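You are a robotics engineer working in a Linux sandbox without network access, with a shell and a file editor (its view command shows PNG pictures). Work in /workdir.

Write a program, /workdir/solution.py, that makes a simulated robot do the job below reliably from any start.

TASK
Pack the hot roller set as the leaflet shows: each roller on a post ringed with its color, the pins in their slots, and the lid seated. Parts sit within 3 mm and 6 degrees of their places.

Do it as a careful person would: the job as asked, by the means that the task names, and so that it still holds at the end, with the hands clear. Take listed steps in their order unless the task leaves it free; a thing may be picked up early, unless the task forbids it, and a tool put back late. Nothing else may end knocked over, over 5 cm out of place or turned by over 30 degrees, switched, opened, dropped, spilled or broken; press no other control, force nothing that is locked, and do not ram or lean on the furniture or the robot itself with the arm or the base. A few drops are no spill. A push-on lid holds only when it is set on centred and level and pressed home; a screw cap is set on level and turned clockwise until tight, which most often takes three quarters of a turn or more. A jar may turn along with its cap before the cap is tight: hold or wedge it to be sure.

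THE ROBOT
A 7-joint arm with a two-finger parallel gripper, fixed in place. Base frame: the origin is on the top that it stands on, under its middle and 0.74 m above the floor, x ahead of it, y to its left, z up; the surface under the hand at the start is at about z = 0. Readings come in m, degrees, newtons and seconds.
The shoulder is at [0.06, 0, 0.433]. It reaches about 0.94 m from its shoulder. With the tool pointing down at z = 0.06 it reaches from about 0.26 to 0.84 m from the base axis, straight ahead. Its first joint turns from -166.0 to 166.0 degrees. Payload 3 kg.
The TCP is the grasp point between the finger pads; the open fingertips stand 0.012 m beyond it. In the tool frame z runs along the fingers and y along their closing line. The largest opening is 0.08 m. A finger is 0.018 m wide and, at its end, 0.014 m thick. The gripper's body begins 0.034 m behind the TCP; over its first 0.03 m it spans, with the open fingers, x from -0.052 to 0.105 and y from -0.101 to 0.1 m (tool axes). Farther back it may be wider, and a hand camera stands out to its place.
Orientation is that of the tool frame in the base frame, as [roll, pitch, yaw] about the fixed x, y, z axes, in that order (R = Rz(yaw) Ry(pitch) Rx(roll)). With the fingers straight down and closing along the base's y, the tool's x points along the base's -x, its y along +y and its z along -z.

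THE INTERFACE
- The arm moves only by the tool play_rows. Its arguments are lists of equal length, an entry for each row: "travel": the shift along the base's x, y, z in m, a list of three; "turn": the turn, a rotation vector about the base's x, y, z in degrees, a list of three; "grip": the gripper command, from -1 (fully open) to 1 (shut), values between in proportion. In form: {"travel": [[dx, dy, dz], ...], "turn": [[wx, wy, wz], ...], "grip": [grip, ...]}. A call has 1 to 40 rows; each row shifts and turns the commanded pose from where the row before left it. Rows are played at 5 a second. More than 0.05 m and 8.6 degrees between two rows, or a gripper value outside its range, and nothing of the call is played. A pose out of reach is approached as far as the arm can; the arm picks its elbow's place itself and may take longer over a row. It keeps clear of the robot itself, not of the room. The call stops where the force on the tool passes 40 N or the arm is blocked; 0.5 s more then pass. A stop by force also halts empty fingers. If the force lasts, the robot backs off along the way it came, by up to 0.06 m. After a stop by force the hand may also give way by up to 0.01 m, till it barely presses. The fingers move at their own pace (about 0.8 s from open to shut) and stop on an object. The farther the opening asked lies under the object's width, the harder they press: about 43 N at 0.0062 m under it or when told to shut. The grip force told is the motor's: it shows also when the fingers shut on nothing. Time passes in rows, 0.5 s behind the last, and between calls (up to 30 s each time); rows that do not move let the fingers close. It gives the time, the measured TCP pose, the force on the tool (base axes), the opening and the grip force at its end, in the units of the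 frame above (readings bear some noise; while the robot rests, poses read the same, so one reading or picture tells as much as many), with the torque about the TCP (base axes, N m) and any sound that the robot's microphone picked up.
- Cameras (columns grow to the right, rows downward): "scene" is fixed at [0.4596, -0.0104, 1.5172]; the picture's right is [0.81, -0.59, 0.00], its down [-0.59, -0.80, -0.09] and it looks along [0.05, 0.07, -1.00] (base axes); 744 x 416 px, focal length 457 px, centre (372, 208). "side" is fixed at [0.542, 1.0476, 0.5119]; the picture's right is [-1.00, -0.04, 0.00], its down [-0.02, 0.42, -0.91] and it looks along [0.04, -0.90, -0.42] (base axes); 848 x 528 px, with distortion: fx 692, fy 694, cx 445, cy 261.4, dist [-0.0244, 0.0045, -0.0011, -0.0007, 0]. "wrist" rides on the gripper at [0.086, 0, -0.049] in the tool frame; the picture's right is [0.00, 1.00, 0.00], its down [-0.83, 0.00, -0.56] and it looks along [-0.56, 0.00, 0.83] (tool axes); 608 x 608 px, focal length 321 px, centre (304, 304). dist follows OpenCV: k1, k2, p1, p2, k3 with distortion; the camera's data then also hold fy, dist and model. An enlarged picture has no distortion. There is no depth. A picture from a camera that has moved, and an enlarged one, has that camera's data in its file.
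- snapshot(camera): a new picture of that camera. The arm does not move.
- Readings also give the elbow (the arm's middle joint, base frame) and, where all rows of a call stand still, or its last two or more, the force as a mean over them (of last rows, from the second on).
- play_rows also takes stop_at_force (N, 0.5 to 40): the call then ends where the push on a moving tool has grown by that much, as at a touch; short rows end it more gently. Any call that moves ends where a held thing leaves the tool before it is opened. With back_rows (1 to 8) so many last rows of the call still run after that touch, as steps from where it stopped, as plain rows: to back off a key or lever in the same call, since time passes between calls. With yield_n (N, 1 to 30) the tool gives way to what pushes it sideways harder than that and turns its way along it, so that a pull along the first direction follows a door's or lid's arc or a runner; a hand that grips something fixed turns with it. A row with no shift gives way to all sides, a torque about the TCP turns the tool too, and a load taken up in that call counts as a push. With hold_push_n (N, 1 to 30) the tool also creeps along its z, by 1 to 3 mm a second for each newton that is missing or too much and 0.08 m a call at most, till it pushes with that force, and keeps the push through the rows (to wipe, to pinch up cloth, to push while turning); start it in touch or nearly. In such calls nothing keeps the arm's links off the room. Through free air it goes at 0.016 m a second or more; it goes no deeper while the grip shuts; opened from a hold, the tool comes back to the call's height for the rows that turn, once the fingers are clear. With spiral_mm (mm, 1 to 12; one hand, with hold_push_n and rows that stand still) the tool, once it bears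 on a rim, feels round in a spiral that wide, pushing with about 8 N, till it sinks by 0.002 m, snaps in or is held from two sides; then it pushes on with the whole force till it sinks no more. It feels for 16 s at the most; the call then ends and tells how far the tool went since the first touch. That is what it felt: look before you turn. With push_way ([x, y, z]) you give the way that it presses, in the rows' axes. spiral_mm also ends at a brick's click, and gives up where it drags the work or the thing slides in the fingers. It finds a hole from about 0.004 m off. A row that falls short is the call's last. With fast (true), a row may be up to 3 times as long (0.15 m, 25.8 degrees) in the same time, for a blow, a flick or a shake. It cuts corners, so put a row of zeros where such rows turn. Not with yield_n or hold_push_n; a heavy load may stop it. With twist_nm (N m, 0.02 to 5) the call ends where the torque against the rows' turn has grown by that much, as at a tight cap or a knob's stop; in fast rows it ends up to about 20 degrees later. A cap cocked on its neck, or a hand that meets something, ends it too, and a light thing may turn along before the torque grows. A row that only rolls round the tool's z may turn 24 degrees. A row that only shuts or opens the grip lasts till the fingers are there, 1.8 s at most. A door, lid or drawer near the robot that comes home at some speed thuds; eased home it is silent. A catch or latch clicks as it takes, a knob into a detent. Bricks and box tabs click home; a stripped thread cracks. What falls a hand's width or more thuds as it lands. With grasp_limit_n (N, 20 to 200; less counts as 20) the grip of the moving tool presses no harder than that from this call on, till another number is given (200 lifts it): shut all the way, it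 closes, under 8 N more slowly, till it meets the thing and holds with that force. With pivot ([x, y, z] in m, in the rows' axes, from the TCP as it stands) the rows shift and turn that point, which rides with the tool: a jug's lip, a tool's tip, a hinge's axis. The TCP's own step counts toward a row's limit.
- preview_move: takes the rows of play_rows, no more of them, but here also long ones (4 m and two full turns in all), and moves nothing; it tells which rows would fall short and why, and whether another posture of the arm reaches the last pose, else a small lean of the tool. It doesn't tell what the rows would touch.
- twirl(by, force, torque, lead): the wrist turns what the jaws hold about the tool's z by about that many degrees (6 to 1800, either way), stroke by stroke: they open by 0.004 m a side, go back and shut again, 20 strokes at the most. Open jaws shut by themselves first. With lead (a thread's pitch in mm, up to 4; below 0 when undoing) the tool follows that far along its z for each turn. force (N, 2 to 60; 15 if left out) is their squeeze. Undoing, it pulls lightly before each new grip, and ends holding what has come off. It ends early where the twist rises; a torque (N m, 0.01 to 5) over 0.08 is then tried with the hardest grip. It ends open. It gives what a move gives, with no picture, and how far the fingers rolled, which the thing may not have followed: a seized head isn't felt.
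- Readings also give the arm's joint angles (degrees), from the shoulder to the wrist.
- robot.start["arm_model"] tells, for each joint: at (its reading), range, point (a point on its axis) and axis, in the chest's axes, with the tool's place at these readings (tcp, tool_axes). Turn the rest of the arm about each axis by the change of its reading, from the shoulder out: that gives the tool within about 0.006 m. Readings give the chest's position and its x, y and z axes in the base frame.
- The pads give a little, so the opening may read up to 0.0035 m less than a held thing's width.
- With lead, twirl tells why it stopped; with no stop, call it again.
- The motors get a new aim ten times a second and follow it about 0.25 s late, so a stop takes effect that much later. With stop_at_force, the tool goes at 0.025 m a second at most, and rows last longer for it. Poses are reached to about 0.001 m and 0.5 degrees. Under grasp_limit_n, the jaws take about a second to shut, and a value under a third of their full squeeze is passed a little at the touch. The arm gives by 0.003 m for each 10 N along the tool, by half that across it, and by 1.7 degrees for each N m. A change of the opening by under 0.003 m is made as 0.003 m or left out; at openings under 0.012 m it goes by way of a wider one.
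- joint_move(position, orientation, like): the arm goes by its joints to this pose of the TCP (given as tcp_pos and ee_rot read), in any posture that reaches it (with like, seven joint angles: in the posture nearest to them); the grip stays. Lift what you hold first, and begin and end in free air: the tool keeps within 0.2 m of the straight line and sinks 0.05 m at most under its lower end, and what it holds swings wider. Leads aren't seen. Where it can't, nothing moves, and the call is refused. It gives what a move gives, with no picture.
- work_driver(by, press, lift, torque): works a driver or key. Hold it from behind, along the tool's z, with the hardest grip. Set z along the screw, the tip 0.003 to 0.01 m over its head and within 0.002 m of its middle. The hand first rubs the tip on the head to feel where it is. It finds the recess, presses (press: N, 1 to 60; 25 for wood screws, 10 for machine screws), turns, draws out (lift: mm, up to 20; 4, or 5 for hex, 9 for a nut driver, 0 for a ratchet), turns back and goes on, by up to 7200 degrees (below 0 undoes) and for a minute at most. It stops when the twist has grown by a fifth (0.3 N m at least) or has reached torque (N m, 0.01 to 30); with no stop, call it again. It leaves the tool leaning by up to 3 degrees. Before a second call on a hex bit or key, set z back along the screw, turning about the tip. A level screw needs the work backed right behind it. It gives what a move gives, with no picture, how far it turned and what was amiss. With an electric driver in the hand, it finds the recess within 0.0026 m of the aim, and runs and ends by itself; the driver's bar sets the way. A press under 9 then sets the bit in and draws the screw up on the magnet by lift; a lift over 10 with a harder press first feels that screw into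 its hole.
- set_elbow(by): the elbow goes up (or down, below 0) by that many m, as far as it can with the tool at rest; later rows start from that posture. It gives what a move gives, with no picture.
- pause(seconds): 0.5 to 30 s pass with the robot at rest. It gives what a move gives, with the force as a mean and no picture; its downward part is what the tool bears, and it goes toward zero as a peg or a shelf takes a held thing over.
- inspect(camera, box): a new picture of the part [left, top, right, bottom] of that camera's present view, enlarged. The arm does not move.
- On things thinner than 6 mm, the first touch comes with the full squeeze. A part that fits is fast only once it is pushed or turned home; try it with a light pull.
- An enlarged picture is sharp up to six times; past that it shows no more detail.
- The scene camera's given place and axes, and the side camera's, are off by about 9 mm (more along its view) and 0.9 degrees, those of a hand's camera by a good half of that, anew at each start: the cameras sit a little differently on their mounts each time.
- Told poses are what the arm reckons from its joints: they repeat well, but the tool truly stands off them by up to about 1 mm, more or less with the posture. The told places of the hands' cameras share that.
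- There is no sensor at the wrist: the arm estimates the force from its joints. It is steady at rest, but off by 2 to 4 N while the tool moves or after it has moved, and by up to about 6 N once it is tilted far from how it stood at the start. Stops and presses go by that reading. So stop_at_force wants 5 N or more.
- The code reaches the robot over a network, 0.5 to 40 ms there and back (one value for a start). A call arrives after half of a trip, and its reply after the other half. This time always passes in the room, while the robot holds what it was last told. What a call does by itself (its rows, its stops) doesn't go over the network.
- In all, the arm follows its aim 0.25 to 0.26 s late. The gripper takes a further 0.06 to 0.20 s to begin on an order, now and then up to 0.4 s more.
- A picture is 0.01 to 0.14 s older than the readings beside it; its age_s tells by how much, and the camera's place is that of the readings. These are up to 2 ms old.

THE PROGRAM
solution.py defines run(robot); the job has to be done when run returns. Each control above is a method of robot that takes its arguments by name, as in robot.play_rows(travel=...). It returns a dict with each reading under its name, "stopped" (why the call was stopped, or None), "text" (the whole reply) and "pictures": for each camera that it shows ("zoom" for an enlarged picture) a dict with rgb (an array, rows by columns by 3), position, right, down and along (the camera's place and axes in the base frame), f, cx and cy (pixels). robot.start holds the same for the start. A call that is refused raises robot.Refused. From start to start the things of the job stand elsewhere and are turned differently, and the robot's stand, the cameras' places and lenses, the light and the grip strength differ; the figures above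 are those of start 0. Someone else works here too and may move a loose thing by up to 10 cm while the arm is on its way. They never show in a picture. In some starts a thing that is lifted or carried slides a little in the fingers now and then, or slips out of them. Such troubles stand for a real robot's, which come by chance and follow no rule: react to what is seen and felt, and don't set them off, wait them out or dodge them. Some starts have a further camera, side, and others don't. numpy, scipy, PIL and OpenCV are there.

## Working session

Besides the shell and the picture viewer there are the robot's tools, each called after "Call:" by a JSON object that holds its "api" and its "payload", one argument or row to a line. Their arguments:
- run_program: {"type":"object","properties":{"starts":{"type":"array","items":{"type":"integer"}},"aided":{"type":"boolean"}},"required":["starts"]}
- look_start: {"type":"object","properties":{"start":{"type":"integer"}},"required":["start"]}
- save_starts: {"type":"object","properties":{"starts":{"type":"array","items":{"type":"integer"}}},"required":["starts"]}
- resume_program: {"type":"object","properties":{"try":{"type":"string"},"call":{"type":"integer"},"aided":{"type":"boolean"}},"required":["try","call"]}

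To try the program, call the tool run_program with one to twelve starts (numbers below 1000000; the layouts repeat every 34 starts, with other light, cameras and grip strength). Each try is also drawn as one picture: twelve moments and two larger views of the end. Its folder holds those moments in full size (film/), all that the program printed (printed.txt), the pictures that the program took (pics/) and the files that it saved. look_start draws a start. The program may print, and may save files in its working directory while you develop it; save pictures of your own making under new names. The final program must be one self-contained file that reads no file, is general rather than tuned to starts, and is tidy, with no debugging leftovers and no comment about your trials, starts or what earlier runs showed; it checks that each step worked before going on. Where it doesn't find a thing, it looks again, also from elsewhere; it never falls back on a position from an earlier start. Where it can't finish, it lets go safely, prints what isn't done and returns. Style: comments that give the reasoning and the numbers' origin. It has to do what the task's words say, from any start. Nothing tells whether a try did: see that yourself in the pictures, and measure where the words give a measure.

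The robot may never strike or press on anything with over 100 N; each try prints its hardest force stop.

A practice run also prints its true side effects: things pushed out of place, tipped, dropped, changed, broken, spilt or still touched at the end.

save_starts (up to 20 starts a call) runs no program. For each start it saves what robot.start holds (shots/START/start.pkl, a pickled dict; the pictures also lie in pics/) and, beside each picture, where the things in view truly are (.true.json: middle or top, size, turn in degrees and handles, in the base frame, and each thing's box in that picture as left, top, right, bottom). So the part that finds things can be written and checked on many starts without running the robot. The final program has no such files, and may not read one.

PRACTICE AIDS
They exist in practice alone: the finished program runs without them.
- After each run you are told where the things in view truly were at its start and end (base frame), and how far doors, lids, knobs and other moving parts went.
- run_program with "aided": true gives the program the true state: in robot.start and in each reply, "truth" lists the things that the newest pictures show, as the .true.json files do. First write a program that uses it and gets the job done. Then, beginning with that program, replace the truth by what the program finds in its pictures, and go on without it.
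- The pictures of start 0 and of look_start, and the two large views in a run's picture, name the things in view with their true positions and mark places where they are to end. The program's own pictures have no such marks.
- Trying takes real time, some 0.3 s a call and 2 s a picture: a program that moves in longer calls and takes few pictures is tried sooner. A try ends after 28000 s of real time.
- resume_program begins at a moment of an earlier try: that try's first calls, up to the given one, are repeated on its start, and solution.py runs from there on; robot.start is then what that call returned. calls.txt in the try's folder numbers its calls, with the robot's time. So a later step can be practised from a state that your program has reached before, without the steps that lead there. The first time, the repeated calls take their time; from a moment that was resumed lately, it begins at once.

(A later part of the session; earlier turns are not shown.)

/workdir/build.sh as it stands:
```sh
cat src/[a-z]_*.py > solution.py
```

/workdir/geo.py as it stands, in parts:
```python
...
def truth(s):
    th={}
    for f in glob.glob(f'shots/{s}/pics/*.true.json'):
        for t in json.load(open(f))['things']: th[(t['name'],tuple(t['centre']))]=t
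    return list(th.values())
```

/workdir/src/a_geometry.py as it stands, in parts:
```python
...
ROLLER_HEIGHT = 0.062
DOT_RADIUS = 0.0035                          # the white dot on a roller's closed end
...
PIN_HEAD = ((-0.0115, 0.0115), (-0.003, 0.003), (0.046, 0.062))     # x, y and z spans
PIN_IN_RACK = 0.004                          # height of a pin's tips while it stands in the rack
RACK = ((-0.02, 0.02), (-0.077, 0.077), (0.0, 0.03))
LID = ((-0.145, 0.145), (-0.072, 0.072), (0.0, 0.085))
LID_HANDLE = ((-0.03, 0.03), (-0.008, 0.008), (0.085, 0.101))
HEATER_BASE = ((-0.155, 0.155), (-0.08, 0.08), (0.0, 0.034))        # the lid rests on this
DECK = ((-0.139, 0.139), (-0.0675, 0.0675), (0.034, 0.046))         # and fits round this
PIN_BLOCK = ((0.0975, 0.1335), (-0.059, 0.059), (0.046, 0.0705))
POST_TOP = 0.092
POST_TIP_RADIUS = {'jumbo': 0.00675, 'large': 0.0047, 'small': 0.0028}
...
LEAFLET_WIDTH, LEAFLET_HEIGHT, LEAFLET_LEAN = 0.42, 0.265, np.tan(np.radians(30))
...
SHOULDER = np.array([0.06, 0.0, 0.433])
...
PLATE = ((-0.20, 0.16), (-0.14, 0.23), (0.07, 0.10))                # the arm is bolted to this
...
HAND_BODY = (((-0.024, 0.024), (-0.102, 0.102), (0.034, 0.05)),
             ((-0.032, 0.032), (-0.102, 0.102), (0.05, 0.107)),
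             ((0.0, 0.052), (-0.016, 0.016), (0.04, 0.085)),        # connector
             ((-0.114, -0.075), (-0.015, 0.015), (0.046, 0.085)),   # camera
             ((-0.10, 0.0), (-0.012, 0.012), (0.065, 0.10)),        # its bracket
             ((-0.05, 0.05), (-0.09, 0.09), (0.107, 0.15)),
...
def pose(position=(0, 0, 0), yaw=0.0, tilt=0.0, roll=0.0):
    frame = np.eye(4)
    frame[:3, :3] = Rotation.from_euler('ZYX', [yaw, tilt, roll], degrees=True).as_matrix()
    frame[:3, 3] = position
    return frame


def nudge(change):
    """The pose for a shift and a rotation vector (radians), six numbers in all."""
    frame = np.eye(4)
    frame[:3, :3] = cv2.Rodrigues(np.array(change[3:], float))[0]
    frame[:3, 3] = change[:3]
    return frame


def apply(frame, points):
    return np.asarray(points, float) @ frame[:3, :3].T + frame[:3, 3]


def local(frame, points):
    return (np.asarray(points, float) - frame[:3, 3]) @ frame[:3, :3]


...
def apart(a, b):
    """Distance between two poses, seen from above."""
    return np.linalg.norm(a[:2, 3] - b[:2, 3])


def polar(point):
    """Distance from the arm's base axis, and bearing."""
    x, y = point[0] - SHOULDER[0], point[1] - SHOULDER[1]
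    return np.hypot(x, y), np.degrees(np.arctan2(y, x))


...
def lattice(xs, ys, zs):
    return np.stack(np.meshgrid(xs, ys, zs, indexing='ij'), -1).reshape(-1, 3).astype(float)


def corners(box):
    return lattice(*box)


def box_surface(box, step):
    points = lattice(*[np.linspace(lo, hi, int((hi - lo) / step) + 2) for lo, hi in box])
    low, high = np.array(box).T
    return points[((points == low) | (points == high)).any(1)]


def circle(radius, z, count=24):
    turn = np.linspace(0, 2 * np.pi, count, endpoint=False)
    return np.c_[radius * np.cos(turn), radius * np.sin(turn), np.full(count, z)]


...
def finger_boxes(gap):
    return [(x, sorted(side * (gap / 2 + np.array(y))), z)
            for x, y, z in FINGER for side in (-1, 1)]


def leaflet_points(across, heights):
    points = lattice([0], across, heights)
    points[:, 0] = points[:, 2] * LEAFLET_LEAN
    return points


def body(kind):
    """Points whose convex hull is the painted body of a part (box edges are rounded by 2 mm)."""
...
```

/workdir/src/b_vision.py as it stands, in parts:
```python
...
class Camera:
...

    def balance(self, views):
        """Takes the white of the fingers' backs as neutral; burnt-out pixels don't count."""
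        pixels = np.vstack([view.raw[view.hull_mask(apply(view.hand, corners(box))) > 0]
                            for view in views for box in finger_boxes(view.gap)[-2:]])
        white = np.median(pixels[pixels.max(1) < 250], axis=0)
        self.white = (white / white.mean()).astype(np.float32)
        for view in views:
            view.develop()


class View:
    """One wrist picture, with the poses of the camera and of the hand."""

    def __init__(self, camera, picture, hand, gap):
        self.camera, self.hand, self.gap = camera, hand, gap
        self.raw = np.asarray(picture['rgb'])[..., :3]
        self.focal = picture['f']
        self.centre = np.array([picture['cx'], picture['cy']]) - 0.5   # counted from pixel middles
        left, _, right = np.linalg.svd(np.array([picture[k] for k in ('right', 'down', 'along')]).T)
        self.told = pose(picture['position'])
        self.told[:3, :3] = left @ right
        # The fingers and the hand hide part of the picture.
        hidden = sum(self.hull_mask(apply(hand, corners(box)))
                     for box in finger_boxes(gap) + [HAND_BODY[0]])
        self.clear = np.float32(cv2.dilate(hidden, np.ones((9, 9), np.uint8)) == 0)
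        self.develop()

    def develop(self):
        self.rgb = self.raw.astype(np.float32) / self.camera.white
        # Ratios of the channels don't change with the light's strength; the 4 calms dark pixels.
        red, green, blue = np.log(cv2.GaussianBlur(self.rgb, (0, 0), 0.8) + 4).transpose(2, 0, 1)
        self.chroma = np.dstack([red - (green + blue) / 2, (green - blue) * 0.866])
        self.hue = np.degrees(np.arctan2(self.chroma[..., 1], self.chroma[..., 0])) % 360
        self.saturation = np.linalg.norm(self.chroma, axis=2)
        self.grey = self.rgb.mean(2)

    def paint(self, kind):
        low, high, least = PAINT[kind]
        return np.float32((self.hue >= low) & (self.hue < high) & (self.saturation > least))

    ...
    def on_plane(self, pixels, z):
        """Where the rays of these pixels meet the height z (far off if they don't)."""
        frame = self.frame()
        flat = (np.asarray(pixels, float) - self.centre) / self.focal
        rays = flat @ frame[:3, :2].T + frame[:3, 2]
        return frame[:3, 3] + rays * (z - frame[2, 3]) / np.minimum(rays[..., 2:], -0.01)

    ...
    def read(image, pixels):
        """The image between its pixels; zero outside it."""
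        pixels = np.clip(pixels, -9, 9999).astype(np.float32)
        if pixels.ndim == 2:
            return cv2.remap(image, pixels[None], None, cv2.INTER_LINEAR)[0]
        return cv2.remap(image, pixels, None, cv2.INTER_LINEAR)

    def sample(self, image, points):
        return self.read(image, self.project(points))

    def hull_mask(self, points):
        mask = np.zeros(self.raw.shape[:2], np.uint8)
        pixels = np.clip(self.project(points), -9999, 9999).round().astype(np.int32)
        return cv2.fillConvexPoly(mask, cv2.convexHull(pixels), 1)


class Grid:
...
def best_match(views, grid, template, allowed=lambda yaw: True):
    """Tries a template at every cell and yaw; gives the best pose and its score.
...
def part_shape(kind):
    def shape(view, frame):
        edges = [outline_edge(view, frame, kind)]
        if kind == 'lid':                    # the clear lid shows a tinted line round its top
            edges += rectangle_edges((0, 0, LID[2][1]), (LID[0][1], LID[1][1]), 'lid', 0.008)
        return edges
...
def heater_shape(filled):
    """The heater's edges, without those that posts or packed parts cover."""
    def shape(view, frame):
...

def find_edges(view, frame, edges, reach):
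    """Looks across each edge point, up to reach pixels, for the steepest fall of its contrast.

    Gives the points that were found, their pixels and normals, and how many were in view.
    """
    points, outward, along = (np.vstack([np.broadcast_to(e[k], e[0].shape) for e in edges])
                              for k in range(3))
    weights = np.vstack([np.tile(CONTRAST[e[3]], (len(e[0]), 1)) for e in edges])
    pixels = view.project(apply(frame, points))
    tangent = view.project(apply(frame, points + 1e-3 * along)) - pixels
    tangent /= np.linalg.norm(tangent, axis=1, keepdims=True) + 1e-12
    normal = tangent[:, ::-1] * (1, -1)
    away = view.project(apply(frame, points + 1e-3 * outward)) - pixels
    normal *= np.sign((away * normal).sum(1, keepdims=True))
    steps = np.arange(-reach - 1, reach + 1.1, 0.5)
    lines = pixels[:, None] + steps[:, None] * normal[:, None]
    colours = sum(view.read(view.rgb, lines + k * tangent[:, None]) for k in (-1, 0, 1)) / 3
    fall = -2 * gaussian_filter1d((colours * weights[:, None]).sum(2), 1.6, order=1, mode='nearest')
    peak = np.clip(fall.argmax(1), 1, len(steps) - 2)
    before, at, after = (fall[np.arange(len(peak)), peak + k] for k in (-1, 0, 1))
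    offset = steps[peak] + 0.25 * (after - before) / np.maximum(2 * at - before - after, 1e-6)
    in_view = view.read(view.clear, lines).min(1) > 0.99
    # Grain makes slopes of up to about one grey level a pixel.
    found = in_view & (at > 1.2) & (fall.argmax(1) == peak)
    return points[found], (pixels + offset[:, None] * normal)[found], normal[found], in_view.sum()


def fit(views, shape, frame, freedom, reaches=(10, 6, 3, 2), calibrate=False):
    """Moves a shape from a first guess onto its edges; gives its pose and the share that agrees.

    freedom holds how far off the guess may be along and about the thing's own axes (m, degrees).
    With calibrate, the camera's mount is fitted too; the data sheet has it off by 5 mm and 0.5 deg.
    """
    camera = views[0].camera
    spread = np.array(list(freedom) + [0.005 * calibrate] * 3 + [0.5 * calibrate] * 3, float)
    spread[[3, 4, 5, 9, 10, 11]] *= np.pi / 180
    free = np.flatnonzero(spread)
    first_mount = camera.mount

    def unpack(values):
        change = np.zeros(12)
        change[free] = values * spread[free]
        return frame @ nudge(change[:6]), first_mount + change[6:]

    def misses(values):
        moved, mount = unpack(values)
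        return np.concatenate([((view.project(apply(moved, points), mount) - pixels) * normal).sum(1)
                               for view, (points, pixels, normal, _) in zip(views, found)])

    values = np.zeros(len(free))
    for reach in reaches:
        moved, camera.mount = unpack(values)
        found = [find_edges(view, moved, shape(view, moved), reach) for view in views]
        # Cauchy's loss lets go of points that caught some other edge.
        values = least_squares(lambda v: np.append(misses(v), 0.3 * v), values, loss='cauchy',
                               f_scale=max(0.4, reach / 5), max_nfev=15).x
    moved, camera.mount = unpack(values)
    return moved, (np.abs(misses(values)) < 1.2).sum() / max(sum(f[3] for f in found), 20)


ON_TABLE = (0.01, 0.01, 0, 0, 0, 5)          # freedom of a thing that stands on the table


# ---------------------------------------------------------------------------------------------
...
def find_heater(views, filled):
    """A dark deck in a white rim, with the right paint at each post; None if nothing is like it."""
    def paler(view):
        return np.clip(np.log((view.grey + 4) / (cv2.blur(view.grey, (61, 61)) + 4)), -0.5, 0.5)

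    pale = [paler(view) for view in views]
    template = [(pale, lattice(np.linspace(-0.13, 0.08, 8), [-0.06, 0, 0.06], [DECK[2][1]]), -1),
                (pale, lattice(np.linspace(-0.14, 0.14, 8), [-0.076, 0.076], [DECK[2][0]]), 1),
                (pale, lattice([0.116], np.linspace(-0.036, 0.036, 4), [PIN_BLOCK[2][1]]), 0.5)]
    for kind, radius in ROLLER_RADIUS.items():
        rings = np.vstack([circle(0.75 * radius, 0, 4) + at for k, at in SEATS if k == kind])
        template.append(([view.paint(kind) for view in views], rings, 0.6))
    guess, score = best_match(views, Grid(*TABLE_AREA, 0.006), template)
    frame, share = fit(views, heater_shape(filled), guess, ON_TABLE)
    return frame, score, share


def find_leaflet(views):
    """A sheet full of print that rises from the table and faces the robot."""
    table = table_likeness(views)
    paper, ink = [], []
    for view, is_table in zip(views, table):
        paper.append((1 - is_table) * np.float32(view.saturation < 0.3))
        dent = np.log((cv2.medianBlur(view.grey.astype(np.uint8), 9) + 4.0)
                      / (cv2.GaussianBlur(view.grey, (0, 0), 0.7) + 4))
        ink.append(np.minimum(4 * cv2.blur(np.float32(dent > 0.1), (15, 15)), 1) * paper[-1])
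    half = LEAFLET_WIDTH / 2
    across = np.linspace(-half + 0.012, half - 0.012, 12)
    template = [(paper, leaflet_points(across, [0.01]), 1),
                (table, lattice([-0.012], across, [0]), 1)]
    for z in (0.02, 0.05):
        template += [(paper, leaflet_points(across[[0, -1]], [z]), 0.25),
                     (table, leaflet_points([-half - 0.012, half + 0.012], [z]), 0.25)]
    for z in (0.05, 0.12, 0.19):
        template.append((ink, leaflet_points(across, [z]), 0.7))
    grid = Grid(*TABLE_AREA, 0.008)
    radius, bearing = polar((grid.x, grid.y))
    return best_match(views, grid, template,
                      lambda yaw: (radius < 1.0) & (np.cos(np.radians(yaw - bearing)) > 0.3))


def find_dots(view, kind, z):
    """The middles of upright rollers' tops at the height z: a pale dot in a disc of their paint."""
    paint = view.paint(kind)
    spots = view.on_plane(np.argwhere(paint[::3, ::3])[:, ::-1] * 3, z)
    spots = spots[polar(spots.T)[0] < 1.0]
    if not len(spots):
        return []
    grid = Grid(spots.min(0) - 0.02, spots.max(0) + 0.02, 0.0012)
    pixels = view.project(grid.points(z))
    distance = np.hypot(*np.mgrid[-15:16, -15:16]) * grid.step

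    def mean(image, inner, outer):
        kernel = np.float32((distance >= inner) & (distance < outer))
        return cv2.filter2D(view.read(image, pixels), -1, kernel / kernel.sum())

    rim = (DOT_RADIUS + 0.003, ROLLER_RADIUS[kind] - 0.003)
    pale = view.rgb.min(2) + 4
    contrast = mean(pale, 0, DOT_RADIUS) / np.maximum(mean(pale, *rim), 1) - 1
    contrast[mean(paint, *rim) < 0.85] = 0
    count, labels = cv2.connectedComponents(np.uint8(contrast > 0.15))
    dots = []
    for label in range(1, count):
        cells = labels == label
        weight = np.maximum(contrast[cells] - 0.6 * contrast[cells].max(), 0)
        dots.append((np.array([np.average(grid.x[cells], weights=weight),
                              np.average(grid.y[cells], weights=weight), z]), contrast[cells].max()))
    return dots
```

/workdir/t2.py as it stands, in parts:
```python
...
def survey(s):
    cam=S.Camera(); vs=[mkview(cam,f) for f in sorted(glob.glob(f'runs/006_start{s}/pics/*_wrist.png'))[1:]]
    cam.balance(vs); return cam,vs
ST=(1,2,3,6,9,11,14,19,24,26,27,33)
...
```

View /workdir/pics/m.png

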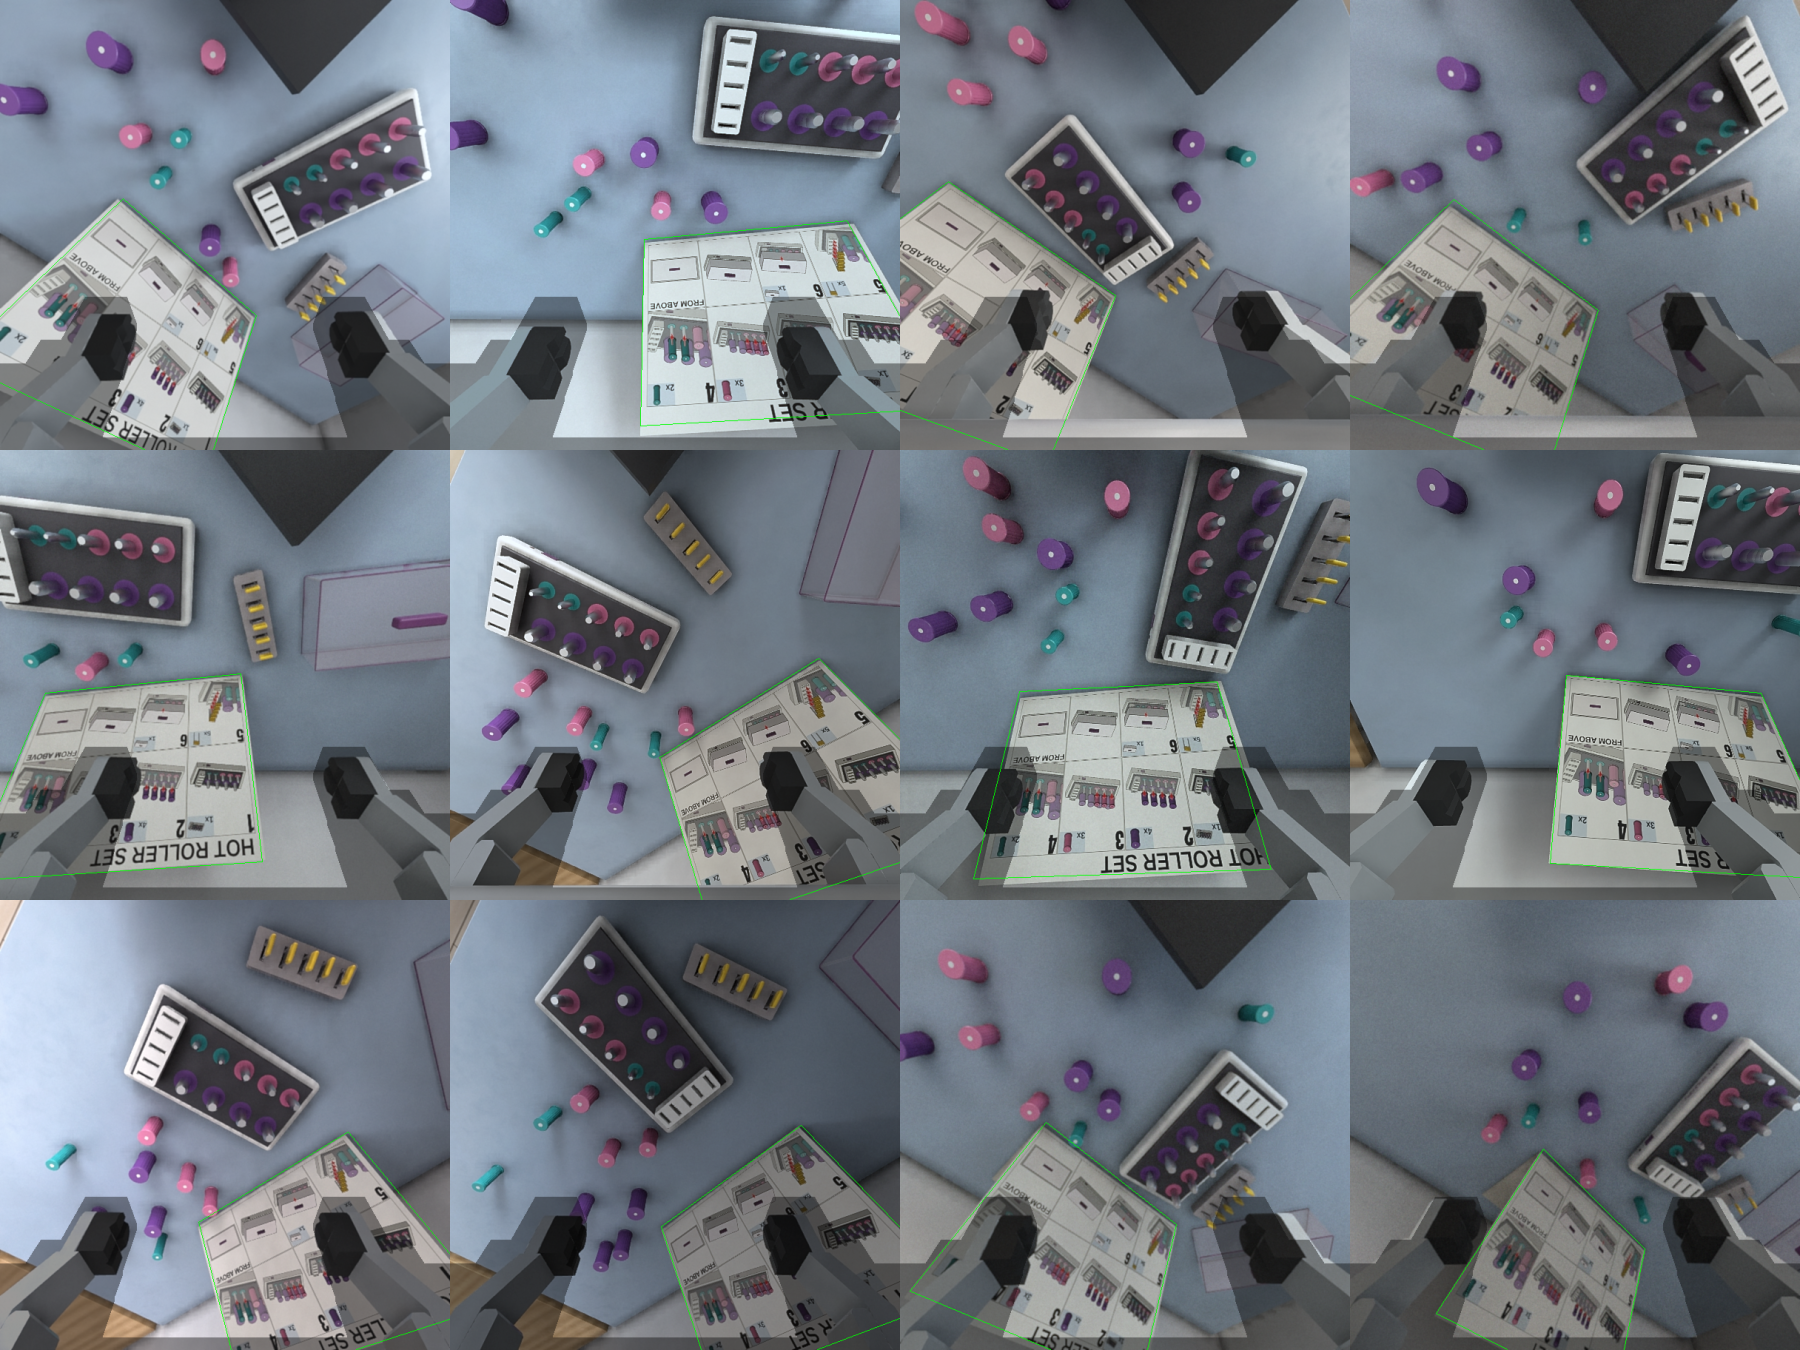

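```bash
cd /workdir
python3 - <<'E'
import re
p='src/b_vision.py'; s=open(p).read()
a=s.index('    def balance(self, views):'); b=s.index('class View:')
s=s[:a]+'''    def balance(self, views):
        """Takes the white upper parts of the fingers as neutral; burnt-out pixels don't count."""
        samples = []
        for view in views:
            spots = lattice([-0.005], np.array([-1, 1]) * (view.gap / 2 + 0.018),
                            np.linspace(0.012, 0.022, 20))
            samples.append(view.sample(view.raw, apply(view.hand, spots)))
        samples = np.vstack(samples)
        white = np.median(samples[samples.max(1) <= max(250, samples.max(1).min())], axis=0)
        self.white = (white / white.mean()).astype(np.float32)


'''+s[b:]
a=s.index('    def __init__(self, camera, picture, hand, gap):'); b=s.index('        # Ratios of the channels')
s=s[:a]+'''    def __init__(self, camera, picture, hand, gap, load=None):
        self.camera, self.hand, self.gap, self.load = camera, hand, gap, load
        self.raw = np.ascontiguousarray(np.asarray(picture['rgb'])[..., :3])
        self.focal = picture['f']
        self.centre = np.array([picture['cx'], picture['cy']]) - 0.5   # counted from pixel middles
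        left, _, right = np.linalg.svd(np.array([picture[k] for k in ('right', 'down', 'along')]).T)
        self.told = pose(picture['position'])
        self.told[:3, :3] = left @ right
        self.develop()

    def develop(self):
        """Works out all that depends on the camera's calibration."""
        # The hand, and what it holds (load: points in the hand's frame), hide part of the picture.
        solids = [corners(box) for box in finger_boxes(self.gap) + [HAND_BODY[0]]]
        solids += [] if self.load is None else [self.load]
        hidden = sum(self.hull_mask(apply(self.hand, solid)) for solid in solids)
        self.clear = np.float32(cv2.dilate(hidden, np.ones((13, 13), np.uint8)) == 0)
        self.rgb = self.raw.astype(np.float32) / self.camera.white
'''+s[b:]
s=s.replace('def find_edges(view, frame, edges, reach):','def find_edges(view, frame, edges, reach, held):')
s=s.replace("in_view = view.read(view.clear, lines).min(1) > 0.99","in_view = view.read(np.maximum(view.clear, held), lines).min(1) > 0.99")
s=s.replace("def fit(views, shape, frame, freedom, reaches=(10, 6, 3, 2), calibrate=False):","def fit(views, shape, frame, freedom, reaches=(10, 6, 3, 2), held=False, calibrate=False):")
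s=s.replace("""    freedom holds how far off the guess may be along and about the thing's own axes (m, degrees).
""","""    freedom holds how far off the guess may be (m, degrees) along and about the thing's own axes
    or, for a held thing, the hand's.
""")
s=s.replace("""    first_mount = camera.mount

""","""    first_mount = camera.mount
    pivot = views[0].hand if held else frame
    carried = np.linalg.inv(pivot) @ frame

""")
s=s.replace("return frame @ nudge(change[:6]), first_mount + change[6:]","return pivot @ nudge(change[:6]) @ carried, first_mount + change[6:]")
s=s.replace("shape(view, moved), reach) for view in views]","shape(view, moved), reach, held) for view in views]")
s=s.replace("""ON_TABLE = (0.01, 0.01, 0, 0, 0, 5)          # freedom of a thing that stands on the table
""","""ON_TABLE = (0.01, 0.01, 0, 0, 0, 5)          # freedom of a thing that stands on the table
IN_FINGERS = (0.002, 0.0004, 0.003, 0.3, 2, 0.5)    # flat pads leave it a slide and a swing
""")
s=s.replace("""    return frame, score, share
""","""    return frame if score > 1.0 else None    # a full match scores about 2
""")
s=s.replace("""    return best_match(views, grid, template,
                      lambda yaw: (radius < 1.0) & (np.cos(np.radians(yaw - bearing)) > 0.3))
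""","""    guess, score = best_match(views, grid, template,
                              lambda yaw: (radius < 1.0) & (np.cos(np.radians(yaw - bearing)) > 0.3))
    edges = [(lattice([0], np.linspace(-0.2, 0.2, 30), [0]), (-1, 0, 0), (0, 1, 0), 'paper')]
    edges += [(leaflet_points([side * half], np.linspace(0.01, 0.12, 10)), (0, side, 0),
               (LEAFLET_LEAN, 0, 1), 'paper') for side in (-1, 1)]
    frame, _ = fit(views, lambda view, frame: edges, guess, ON_TABLE)
    return frame if score > 2.8 else None    # a full match scores about 4
""")
s=s.replace("""        dots.append((np.array([np.average(grid.x[cells], weights=weight),
                              np.average(grid.y[cells], weights=weight), z]), contrast[cells].max()))
    return dots

""","""        dots.append(np.average(grid.points(z)[cells], axis=0, weights=weight))
    return dots


def blobs(view, kind):
    \"\"\"Patches of a paint, each as (mask, middle pixel).\"\"\"
    count, labels, stats, middles = cv2.connectedComponentsWithStats(np.uint8(view.paint(kind)))
    return [(labels == k, middles[k]) for k in range(1, count) if stats[k, cv2.CC_STAT_AREA] >= 20]


def match_blob(view, mask, middle, kind, stance):
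    \"\"\"The pose of a part whose painted body makes this patch, or None if no pose explains it.

    stance is the part's pose at the origin as it rests there; it may be turned to any yaw.
    \"\"\"
    def overlap(frame):
        hull = view.hull_mask(apply(frame, body(kind))) > 0
        return np.count_nonzero(hull & mask) / max(np.count_nonzero(hull | mask), 1)

    centre = apply(stance, body(kind).mean(0))
    at = view.on_plane(middle, centre[2])
    guess = max((pose(at, yaw) @ pose(-centre) @ stance for yaw in range(0, 180, 12)), key=overlap)
    if overlap(guess) < 0.5:
        return None
    frame, share = fit([view], part_shape(kind), guess, ON_TABLE, reaches=(5, 3, 2))
    return frame if overlap(frame) > 0.6 and share > 0.5 else None

""")
open(p,'w').write(s)
E
cat > src/c_world.py <<'E'
# ---------------------------------------------------------------------------------------------
# What is known about the table

@dataclass(eq=False)
class Part:
    kind: str
    frame: np.ndarray
    distance: float = 0.0                    # from the camera, when it was measured
    seen_in: View = None


def solid(kind):
    """Points all over a part, for keeping clear of it."""
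    if kind == 'lid':
        return np.vstack([box_surface(LID, 0.012), box_surface(LID_HANDLE, 0.006)])
    if kind == 'pin':
        return np.vstack([box_surface(PIN_HEAD, 0.006), lattice([-0.01, 0.01], [0], [0, 0.02])])
    return np.vstack([circle(ROLLER_RADIUS[kind] * share, ROLLER_HEIGHT * level)
                      for share, level in ((1, 1), (0.5, 1), (1, 0.75), (1, 0.5), (1, 0))])


HEATER_SOLID = np.vstack(
    [box_surface(box, 0.015) for box in (HEATER_BASE, DECK, PIN_BLOCK)]
    + [circle(POST_TIP_RADIUS[kind] + 0.003, z, 8) + (x, y, 0)
       for kind, (x, y, _) in SEATS if kind in ROLLER_RADIUS for z in (0.07, POST_TOP)])
LEAFLET_SOLID = leaflet_points(np.linspace(-0.5, 0.5, 36) * LEAFLET_WIDTH,
                               np.linspace(0, LEAFLET_HEIGHT, 24))
# The plate and the arm's foot, a column of about 0.09 m radius.
ROBOT_SOLID = np.vstack([box_surface(PLATE, 0.012)]
                        + [circle(0.09, z, 40) + (SHOULDER[0], 0, 0) for z in np.arange(0.1, 0.5, 0.015)])


class World:
    def __init__(self):
        self.heater = self.leaflet = self.rack = None
        self.loose = []                      # parts that are still to be packed
        self.filled = set()                  # indices into SEATS
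        self.hints = []                      # (kind, point): paint that was seen but not made out

    def seat(self, index):
        return self.heater @ pose(SEATS[index][1])

    def open_seats(self, kind):
        return [i for i, (k, _) in enumerate(SEATS) if k == kind and i not in self.filled]

    def parts(self, kind):
        return [part for part in self.loose if part.kind == kind]

    def obstacles(self, but=None):
        things = [(self.heater, HEATER_SOLID), (self.leaflet, LEAFLET_SOLID),
                  (self.rack, box_surface(RACK, 0.01))]
        things += [(self.seat(index), solid(SEATS[index][0])) for index in self.filled]
        things += [(part.frame, solid(part.kind)) for part in self.loose if part is not but]
        return np.vstack([ROBOT_SOLID] + [apply(frame, points) for frame, points in things
                                          if frame is not None])

    def could_be_part(self, view, point):
        """Paint counts within reach, but not on the heater and not in the leaflet's drawings."""
        if polar(point)[0] > 0.95 or view.sample(view.clear, point[None])[0] < 0.99:
            return False
        if (np.abs(local(self.heater, point)[:2]) < np.array(HEATER_BASE)[:2, 1]).all():
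            return False
        eye, spot = local(self.leaflet, [view.frame()[:3, 3], point])
        before, behind = (p[0] - p[2] * LEAFLET_LEAN for p in (eye, spot))
        if before * behind > 0:
            return True
        crossing = eye + (spot - eye) * before / (before - behind)
        return abs(crossing[1]) > LEAFLET_WIDTH / 2 or crossing[2] > LEAFLET_HEIGHT

    def update(self, view):
        """Notes the parts that a picture shows, and forgets those whose place it shows empty."""
        for kind in ROLLER_RADIUS:
            for dot in find_dots(view, kind, ROLLER_HEIGHT):
                if self.could_be_part(view, dot):
                    self.note(view, kind, pose((dot[0], dot[1], 0)))
        for kind, stance in (('pin', pose((0, 0, PIN_IN_RACK))), ('lid', pose())):
            for mask, middle in blobs(view, kind) if self.open_seats(kind) else []:
                point = view.on_plane(middle, apply(stance, body(kind))[:, 2].mean())
                if not self.could_be_part(view, point):
                    continue
                frame = match_blob(view, mask, middle, kind, stance)
                if frame is not None:
                    self.note(view, kind, frame)
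        for part in list(self.loose):
            points = apply(part.frame, body(part.kind))
            shown = view.sample(view.clear, points).min() > 0.99
            if shown and view.paint(part.kind)[view.hull_mask(points) > 0].mean() < 0.1:
                self.loose.remove(part)
        pins = self.parts('pin')
        if len(pins) == 5:                   # a full rack is centred under its pins
            spots = np.array([pin.frame[:2, 3] for pin in pins])
            row = np.linalg.svd(spots - spots.mean(0))[2][0]
            self.rack = pose(np.append(spots.mean(0), 0), np.degrees(np.arctan2(-row[0], row[1])))

    def note(self, view, kind, frame):
        distance = np.linalg.norm(view.frame()[:3, 3] - frame[:3, 3])
        # Two things can't stand nearer together than this; for pins it is half the rack's pitch.
        same = {'pin': 0.015, 'lid': 0.14}.get(kind, 0.025)
        for part in self.parts(kind):
            if apart(part.frame, frame) < same:
                self.loose.remove(part)
                if distance > max(0.3, part.distance) and apart(part.frame, frame) < 0.015:
                    frame, distance = part.frame, part.distance     # the closer look was better
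        self.loose.append(Part(kind, frame, distance, view))


E
sh build.sh
cat > t3.py <<'E'
from t2 import *
for s in ST:
    cam,vs=survey(s); T=truth(s)
    for v in vs: v.develop()
    W=S.World(); h=S.find_heater(vs,set())
    W.heater,sh=S.fit(vs,S.heater_shape(set()),h,S.ON_TABLE,reaches=(8,5,3,2,2),calibrate=True)
    for v in vs: v.develop()
    W.leaflet=S.find_leaflet(vs); t0=time.time()
    for v in vs: W.update(v)
    out=[]
    for k in ('jumbo','large','small','pin','lid'):
        tt=[t for t in T if k in t['name']]; ps=W.parts(k)
        e=[min(np.hypot(*(p.frame[:2,3]-t['centre'][:2])) for t in tt)*1000 for p in ps]
        out.append('%s %d/%d %s'%(k[:3],len(ps),len(tt),np.round(e).astype(int).tolist()))
    print(s,np.round(cam.white,2),np.round(cam.mount[:3]*1000),'%.2f'%sh,'|'.join(out).replace(', ',' '),'%.1fs'%(time.time()-t0))
E
python3 t3.py
```

```text
1 [0.98 1.   1.02] [-6. -1.  2.] 0.92 jum 4/4 [3 2 4 2]|lar 4/3 [25 4 2 13]|sma 2/2 [3 3]|pin 3/5 [5 5 5]|lid 0/1 [] 0.7s
2 [1.05 0.99 0.96] [-15.  -6.   8.] 0.91 jum 4/4 [26 20 9 29]|lar 4/3 [16 23 26 60]|sma 2/2 [24 37]|pin 5/5 [33 17 17 14 11]|lid 1/1 [49] 0.7s
3 [0.99 1.02 0.99] [-10.   5.  -5.] 0.87 jum 5/4 [3 17 47 22 2]|lar 3/3 [2 16 2]|sma 2/2 [3 2]|pin 5/5 [5 5 2 5 2]|lid 0/1 [] 0.6s
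6 [1.03 1.   0.97] [-2.  0. -9.] 0.93 jum 4/4 [18 2 20 19]|lar 3/3 [2 4 4]|sma 2/2 [3 4]|pin 0/5 []|lid 0/1 [] 0.6s
9 [1. 1. 1.] [-6. -1. -3.] 0.92 jum 3/4 [1 17 3]|lar 3/3 [1 2 2]|sma 2/2 [1 1]|pin 5/5 [2 2 2 0 0]|lid 1/1 [1] 0.7s
11 [1.02 1.01 0.97] [ 5. -0. -7.] 0.95 jum 4/4 [12 11 66 13]|lar 3/3 [19 9 9]|sma 2/2 [17 17]|pin 5/5 [4 5 5 4 4]|lid 1/1 [5] 0.6s
14 [0.98 1.01 1.01] [ 3. -5.  1.] 0.91 jum 4/4 [1 2 2 3]|lar 3/3 [14 1 2]|sma 2/2 [11 12]|pin 5/5 [0 1 2 3 2]|lid 1/1 [6] 0.8s
19 [0.98 1.01 1.01] [ 2. -2.  0.] 0.90 jum 4/4 [16 3 2 1]|lar 3/3 [13 14 3]|sma 2/2 [4 12]|pin 5/5 [3 3 6 5 5]|lid 0/1 [] 0.7s
24 [0.96 1.   1.04] [ 3. -4. -2.] 0.89 jum 2/4 [2 3]|lar 3/3 [2 3 4]|sma 2/2 [3 13]|pin 5/5 [3 2 3 3 1]|lid 1/1 [3] 0.7s
26 [1.03 0.99 0.98] [ 6. -7. -7.] 0.92 jum 4/4 [16 24 19 21]|lar 3/3 [21 18 21]|sma 2/2 [15 20]|pin 5/5 [5 5 6 4 4]|lid 1/1 [10] 0.7s
27 [1.07 1.02 0.91] [-5. -1.  6.] 0.89 jum 4/4 [18 2 2 5]|lar 3/3 [4 3 4]|sma 2/2 [1 4]|pin 1/5 [6]|lid 0/1 [] 0.5s
33 [1.02 1.   0.98] [-1.  2.  3.] 0.87 jum 4/4 [3 6 3 3]|lar 3/3 [3 4 3]|sma 2/2 [3 5]|pin 0/5 []|lid 1/1 [8] 0.5s
```

```bash
cd /workdir && cat > t4.py <<'E'
from t2 import *
for s in (6,26,2):
    cam,vs=survey(s); T=truth(s)
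    for i,v in enumerate(vs):
        out=[]
        for k in ('jumbo','large','small'):
            tt=[np.array(t['centre'][:2]) for t in T if k in t['name']]
            for d in S.find_dots(v,k,.062):
                e=min((d[:2]-t for t in tt),key=np.linalg.norm); out.append(k[0]+str(np.round(e*1000).astype(int).tolist()))
        print(s,i,' '.join(out).replace(', ',','))
    print(open(f'runs/006_start{s}/printed.txt').read()[:0], [ (t['name'][:3],t['centre'][:2]) for t in T if 'jumbo' in t['name']])
E
python3 t4.py; cat runs/006_start6/pics/010_wrist.json; ls runs/006_start6 runs/006_start6/pics; cat runs/006_start6/printed.txt
```

```text
6 0 j[-3,-1] s[-6,-6]
6 1 j[-1,-1] j[-15,17] j[-4,2] j[-21,9] j[-5,0] j[-25,9] j[-8,0] l[-24,8] l[-10,0] l[221,361] s[-4,-6] s[-6,-4]
6 2 j[1,-2] j[10,-16] j[-3,0] j[-13,-15] j[-3,-2] j[-6,-3] l[-2,2] l[3,14] l[-7,3] l[-9,-2] l[192,411] l[197,430] s[-1,-7] s[-3,-6]
6 3 j[-10,-19] j[-2,-2] j[-12,-20] j[-19,-16] l[-2,0] l[-22,6] l[-7,0] l[-8,-5]
6 4 
 [('jum', [0.317, 0.015]), ('jum', [0.372, 0.1]), ('jum', [0.495, 0.054]), ('jum', [0.189, 0.165])]
26 0 
26 1 j[-15,-6] j[3,-4] j[5,-3] j[-16,-6] j[3,-3] j[-16,-2] j[4,-2] l[-150,-1] l[-11,-4] l[5,-5] l[-11,-10] l[3,-6] l[4,-4] s[-7,-1] s[6,-5] s[-6,5] s[7,-3]
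26 2 j[-8,7] j[-5,11] j[9,3] j[-4,-13] j[10,3] j[10,4] l[1,13] l[10,2] l[-4,4] l[9,1] l[-3,10] l[9,3] l[443,296] l[452,282] l[459,303] l[466,287] s[11,2] s[12,4]
26 3 l[471,230]
26 4 
 [('jum', [0.7, -0.218]), ('jum', [0.687, -0.089]), ('jum', [0.87, -0.192]), ('jum', [0.826, -0.136])]
2 0 l[2,3]
2 1 l[-1,5] l[9,-4] l[115,-30] l[-5,5] l[7,-6] l[396,139] s[-197,338]
2 2 l[-4,8] l[4,-6] l[-8,2] l[7,-3] l[356,207] l[360,227] s[-3,3] s[6,-7] s[-2,1] s[7,-9]
2 3 l[6,-3] l[9,-1] s[8,-4] s[-4,-2] s[9,-6]
2 4 l[-35,-15]
 [('jum', [0.167, -0.252]), ('jum', [0.33, -0.335]), ('jum', [0.354, -0.047]), ('jum', [0.449, 0.071])]
runs/006_start6:
calls.txt
film
film.png
pics
printed.txt
solution.py

runs/006_start6/pics:
000_scene.json
000_scene.png
000_side.json
000_side.png
000_wrist.json
000_wrist.png
007_wrist.json
007_wrist.png
011_wrist.json
011_wrist.png
016_wrist.json
016_wrist.png
021_wrist.json
021_wrist.png
025_wrist.json
025_wrist.png
[0.0599, 0.3093, 0.38] [-179.9, -7.8, -90.0] [75.1, -36.6, 14.8, 158.5, 9.1, 65.3, -7.9] [0.0079, -0.115, 0.734] None
[0.2788, 0.2184, 0.3802] [179.9, -7.8, -135.1] [45.9, -35.5, -1.0, 158.6, -0.6, 64.6, 0.5] [-0.0201, -0.084, 0.738] None
[0.3695, -0.0003, 0.3799] [-180.0, -7.9, 180.0] [18.9, -37.1, -18.7, 158.3, -11.6, 65.8, 10.1] [-0.0528, -0.0668, 0.732] None
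[0.2792, -0.219, 0.3804] [-180.0, -8.3, 134.9] [-10.6, -41.4, -33.5, 157.3, -21.5, 69.1, 19.2] [-0.1028, -0.0162, 0.7159] None
[0.0597, -0.3096, 0.3796] [179.7, -7.9, 90.1] [-57.0, -41.2, -32.5, 157.8, -20.8, 68.3, 18.2] [-0.062, 0.107, 0.7169] Nonecat: runs/006_start6/pics/010_wrist.json: No such file or directory
```

```bash
cd /workdir && python3 - <<'E'
p='src/b_vision.py'; s=open(p).read()
a=s.index("    rim = (DOT_RADIUS + 0.003"); b=s.index("def blobs(")
s=s[:a]+'''    rim = (DOT_RADIUS + 0.003, ROLLER_RADIUS[kind] - 0.003)
    # Light and shade leave the saturation alone; the dot takes it down, even when it is blurred.
    fade = 1 - mean(view.saturation, 0, DOT_RADIUS) / np.maximum(mean(view.saturation, *rim), 0.1)
    fade[(mean(paint, *rim) < 0.85) | (mean(view.grey, 0, DOT_RADIUS) < mean(view.grey, *rim))] = 0
    dots = []
    while fade.max() > FADE:
        peak = np.unravel_index(fade.argmax(), fade.shape)
        away = np.hypot(grid.x - grid.x[peak], grid.y - grid.y[peak])
        weight = np.maximum(fade - 0.5 * fade[peak], 0)[away < 0.007]
        dots.append(np.average(grid.points(z)[away < 0.007], axis=0, weights=weight)); DBG.append(fade[peak])
        fade[away < 2 * ROLLER_RADIUS[kind] - 0.004] = 0
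    return dots

FADE=0.08;DBG=[]
'''+s[b:]
open(p,'w').write(s)
E
sh build.sh; cat > t4.py <<'E'
from t2 import *
good=[];bad=[]
for s in ST:
    cam,vs=survey(s); T=truth(s)
    for v in vs: v.develop()
    W=S.World(); W.heater=S.find_heater(vs,set()); W.leaflet=S.find_leaflet(vs)
    for i,v in enumerate(vs):
        for k in ('jumbo','large','small'):
            tt=[np.array(t['centre'][:2]) for t in T if k in t['name']]; S.DBG.clear()
            for d,f in zip(S.find_dots(v,k,.062),S.DBG):
                if not W.could_be_part(v,d): continue
                e=min(np.linalg.norm(d[:2]-t) for t in tt)
                (good if e<.016 else bad).append((round(float(f),2),s,i,k[0],int(e*1000),round(S.polar(d)[0],2)))
print(len(good),[g[0] for g in sorted(good)[:30]]); print(sorted(bad)[::-1][:30])
E
python3 t4.py | sed 's/np.float64//g'; python3 t3.py
```

```text
233 [0.15, 0.23, 0.51, 0.53, 0.54, 0.54, 0.56, 0.56, 0.57, 0.59, 0.59, 0.59, 0.6, 0.6, 0.6, 0.6, 0.61, 0.61, 0.61, 0.61, 0.61, 0.62, 0.62, 0.62, 0.63, 0.63, 0.63, 0.64, 0.64, 0.64]
[(0.14, 6, 3, 'j', 23, (0.31)), (0.1, 6, 3, 'j', 26, (0.42))]
1 [0.98 1.   1.02] [-6. -1.  2.] 0.92 jum 4/4 [3 2 4 3]|lar 3/3 [4 2 2]|sma 2/2 [3 2]|pin 3/5 [5 5 5]|lid 0/1 [] 0.6s
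2 [1.05 0.99 0.96] [-15.  -6.   8.] 0.91 jum 4/4 [26 20 19 29]|lar 3/3 [16 26 23]|sma 2/2 [27 32]|pin 5/5 [33 17 17 14 11]|lid 1/1 [49] 0.7s
3 [0.99 1.02 0.99] [-10.   5.  -5.] 0.87 jum 4/4 [3 1 2 2]|lar 3/3 [2 2 2]|sma 2/2 [3 2]|pin 5/5 [5 5 2 5 2]|lid 0/1 [] 0.6s
6 [1.03 1.   0.97] [-2.  0. -9.] 0.93 jum 4/4 [2 1 21 20]|lar 3/3 [2 4 4]|sma 2/2 [3 3]|pin 0/5 []|lid 0/1 [] 0.7s
9 [1. 1. 1.] [-6. -1. -3.] 0.92 jum 3/4 [2 1 3]|lar 3/3 [1 1 2]|sma 2/2 [1 1]|pin 5/5 [2 2 2 0 0]|lid 1/1 [1] 0.9s
11 [1.02 1.01 0.97] [ 5. -0. -7.] 0.95 jum 3/4 [12 11 13]|lar 3/3 [9 9 9]|sma 2/2 [10 10]|pin 5/5 [4 5 5 4 4]|lid 1/1 [5] 0.8s
14 [0.98 1.01 1.01] [ 3. -5.  1.] 0.91 jum 4/4 [1 2 2 3]|lar 3/3 [1 2 1]|sma 2/2 [2 2]|pin 5/5 [0 1 2 3 2]|lid 1/1 [6] 0.8s
19 [0.98 1.01 1.01] [ 2. -2.  0.] 0.90 jum 4/4 [3 3 2 1]|lar 3/3 [1 2 3]|sma 2/2 [4 2]|pin 5/5 [3 3 6 5 5]|lid 0/1 [] 0.7s
24 [0.96 1.   1.04] [ 3. -4. -2.] 0.89 jum 2/4 [2 3]|lar 3/3 [2 3 4]|sma 2/2 [3 3]|pin 5/5 [3 2 3 3 1]|lid 1/1 [3] 0.7s
26 [1.03 0.99 0.98] [ 6. -7. -7.] 0.92 jum 4/4 [17 16 19 21]|lar 3/3 [10 11 13]|sma 2/2 [12 17]|pin 5/5 [5 5 6 4 4]|lid 1/1 [10] 0.7s
27 [1.07 1.02 0.91] [-5. -1.  6.] 0.89 jum 4/4 [2 3 3 5]|lar 3/3 [4 3 3]|sma 2/2 [1 4]|pin 1/5 [6]|lid 0/1 [] 0.5s
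33 [1.02 1.   0.98] [-1.  2.  3.] 0.87 jum 4/4 [2 3 2 3]|lar 3/3 [3 4 3]|sma 2/2 [3 5]|pin 0/5 []|lid 1/1 [8] 0.5s
```

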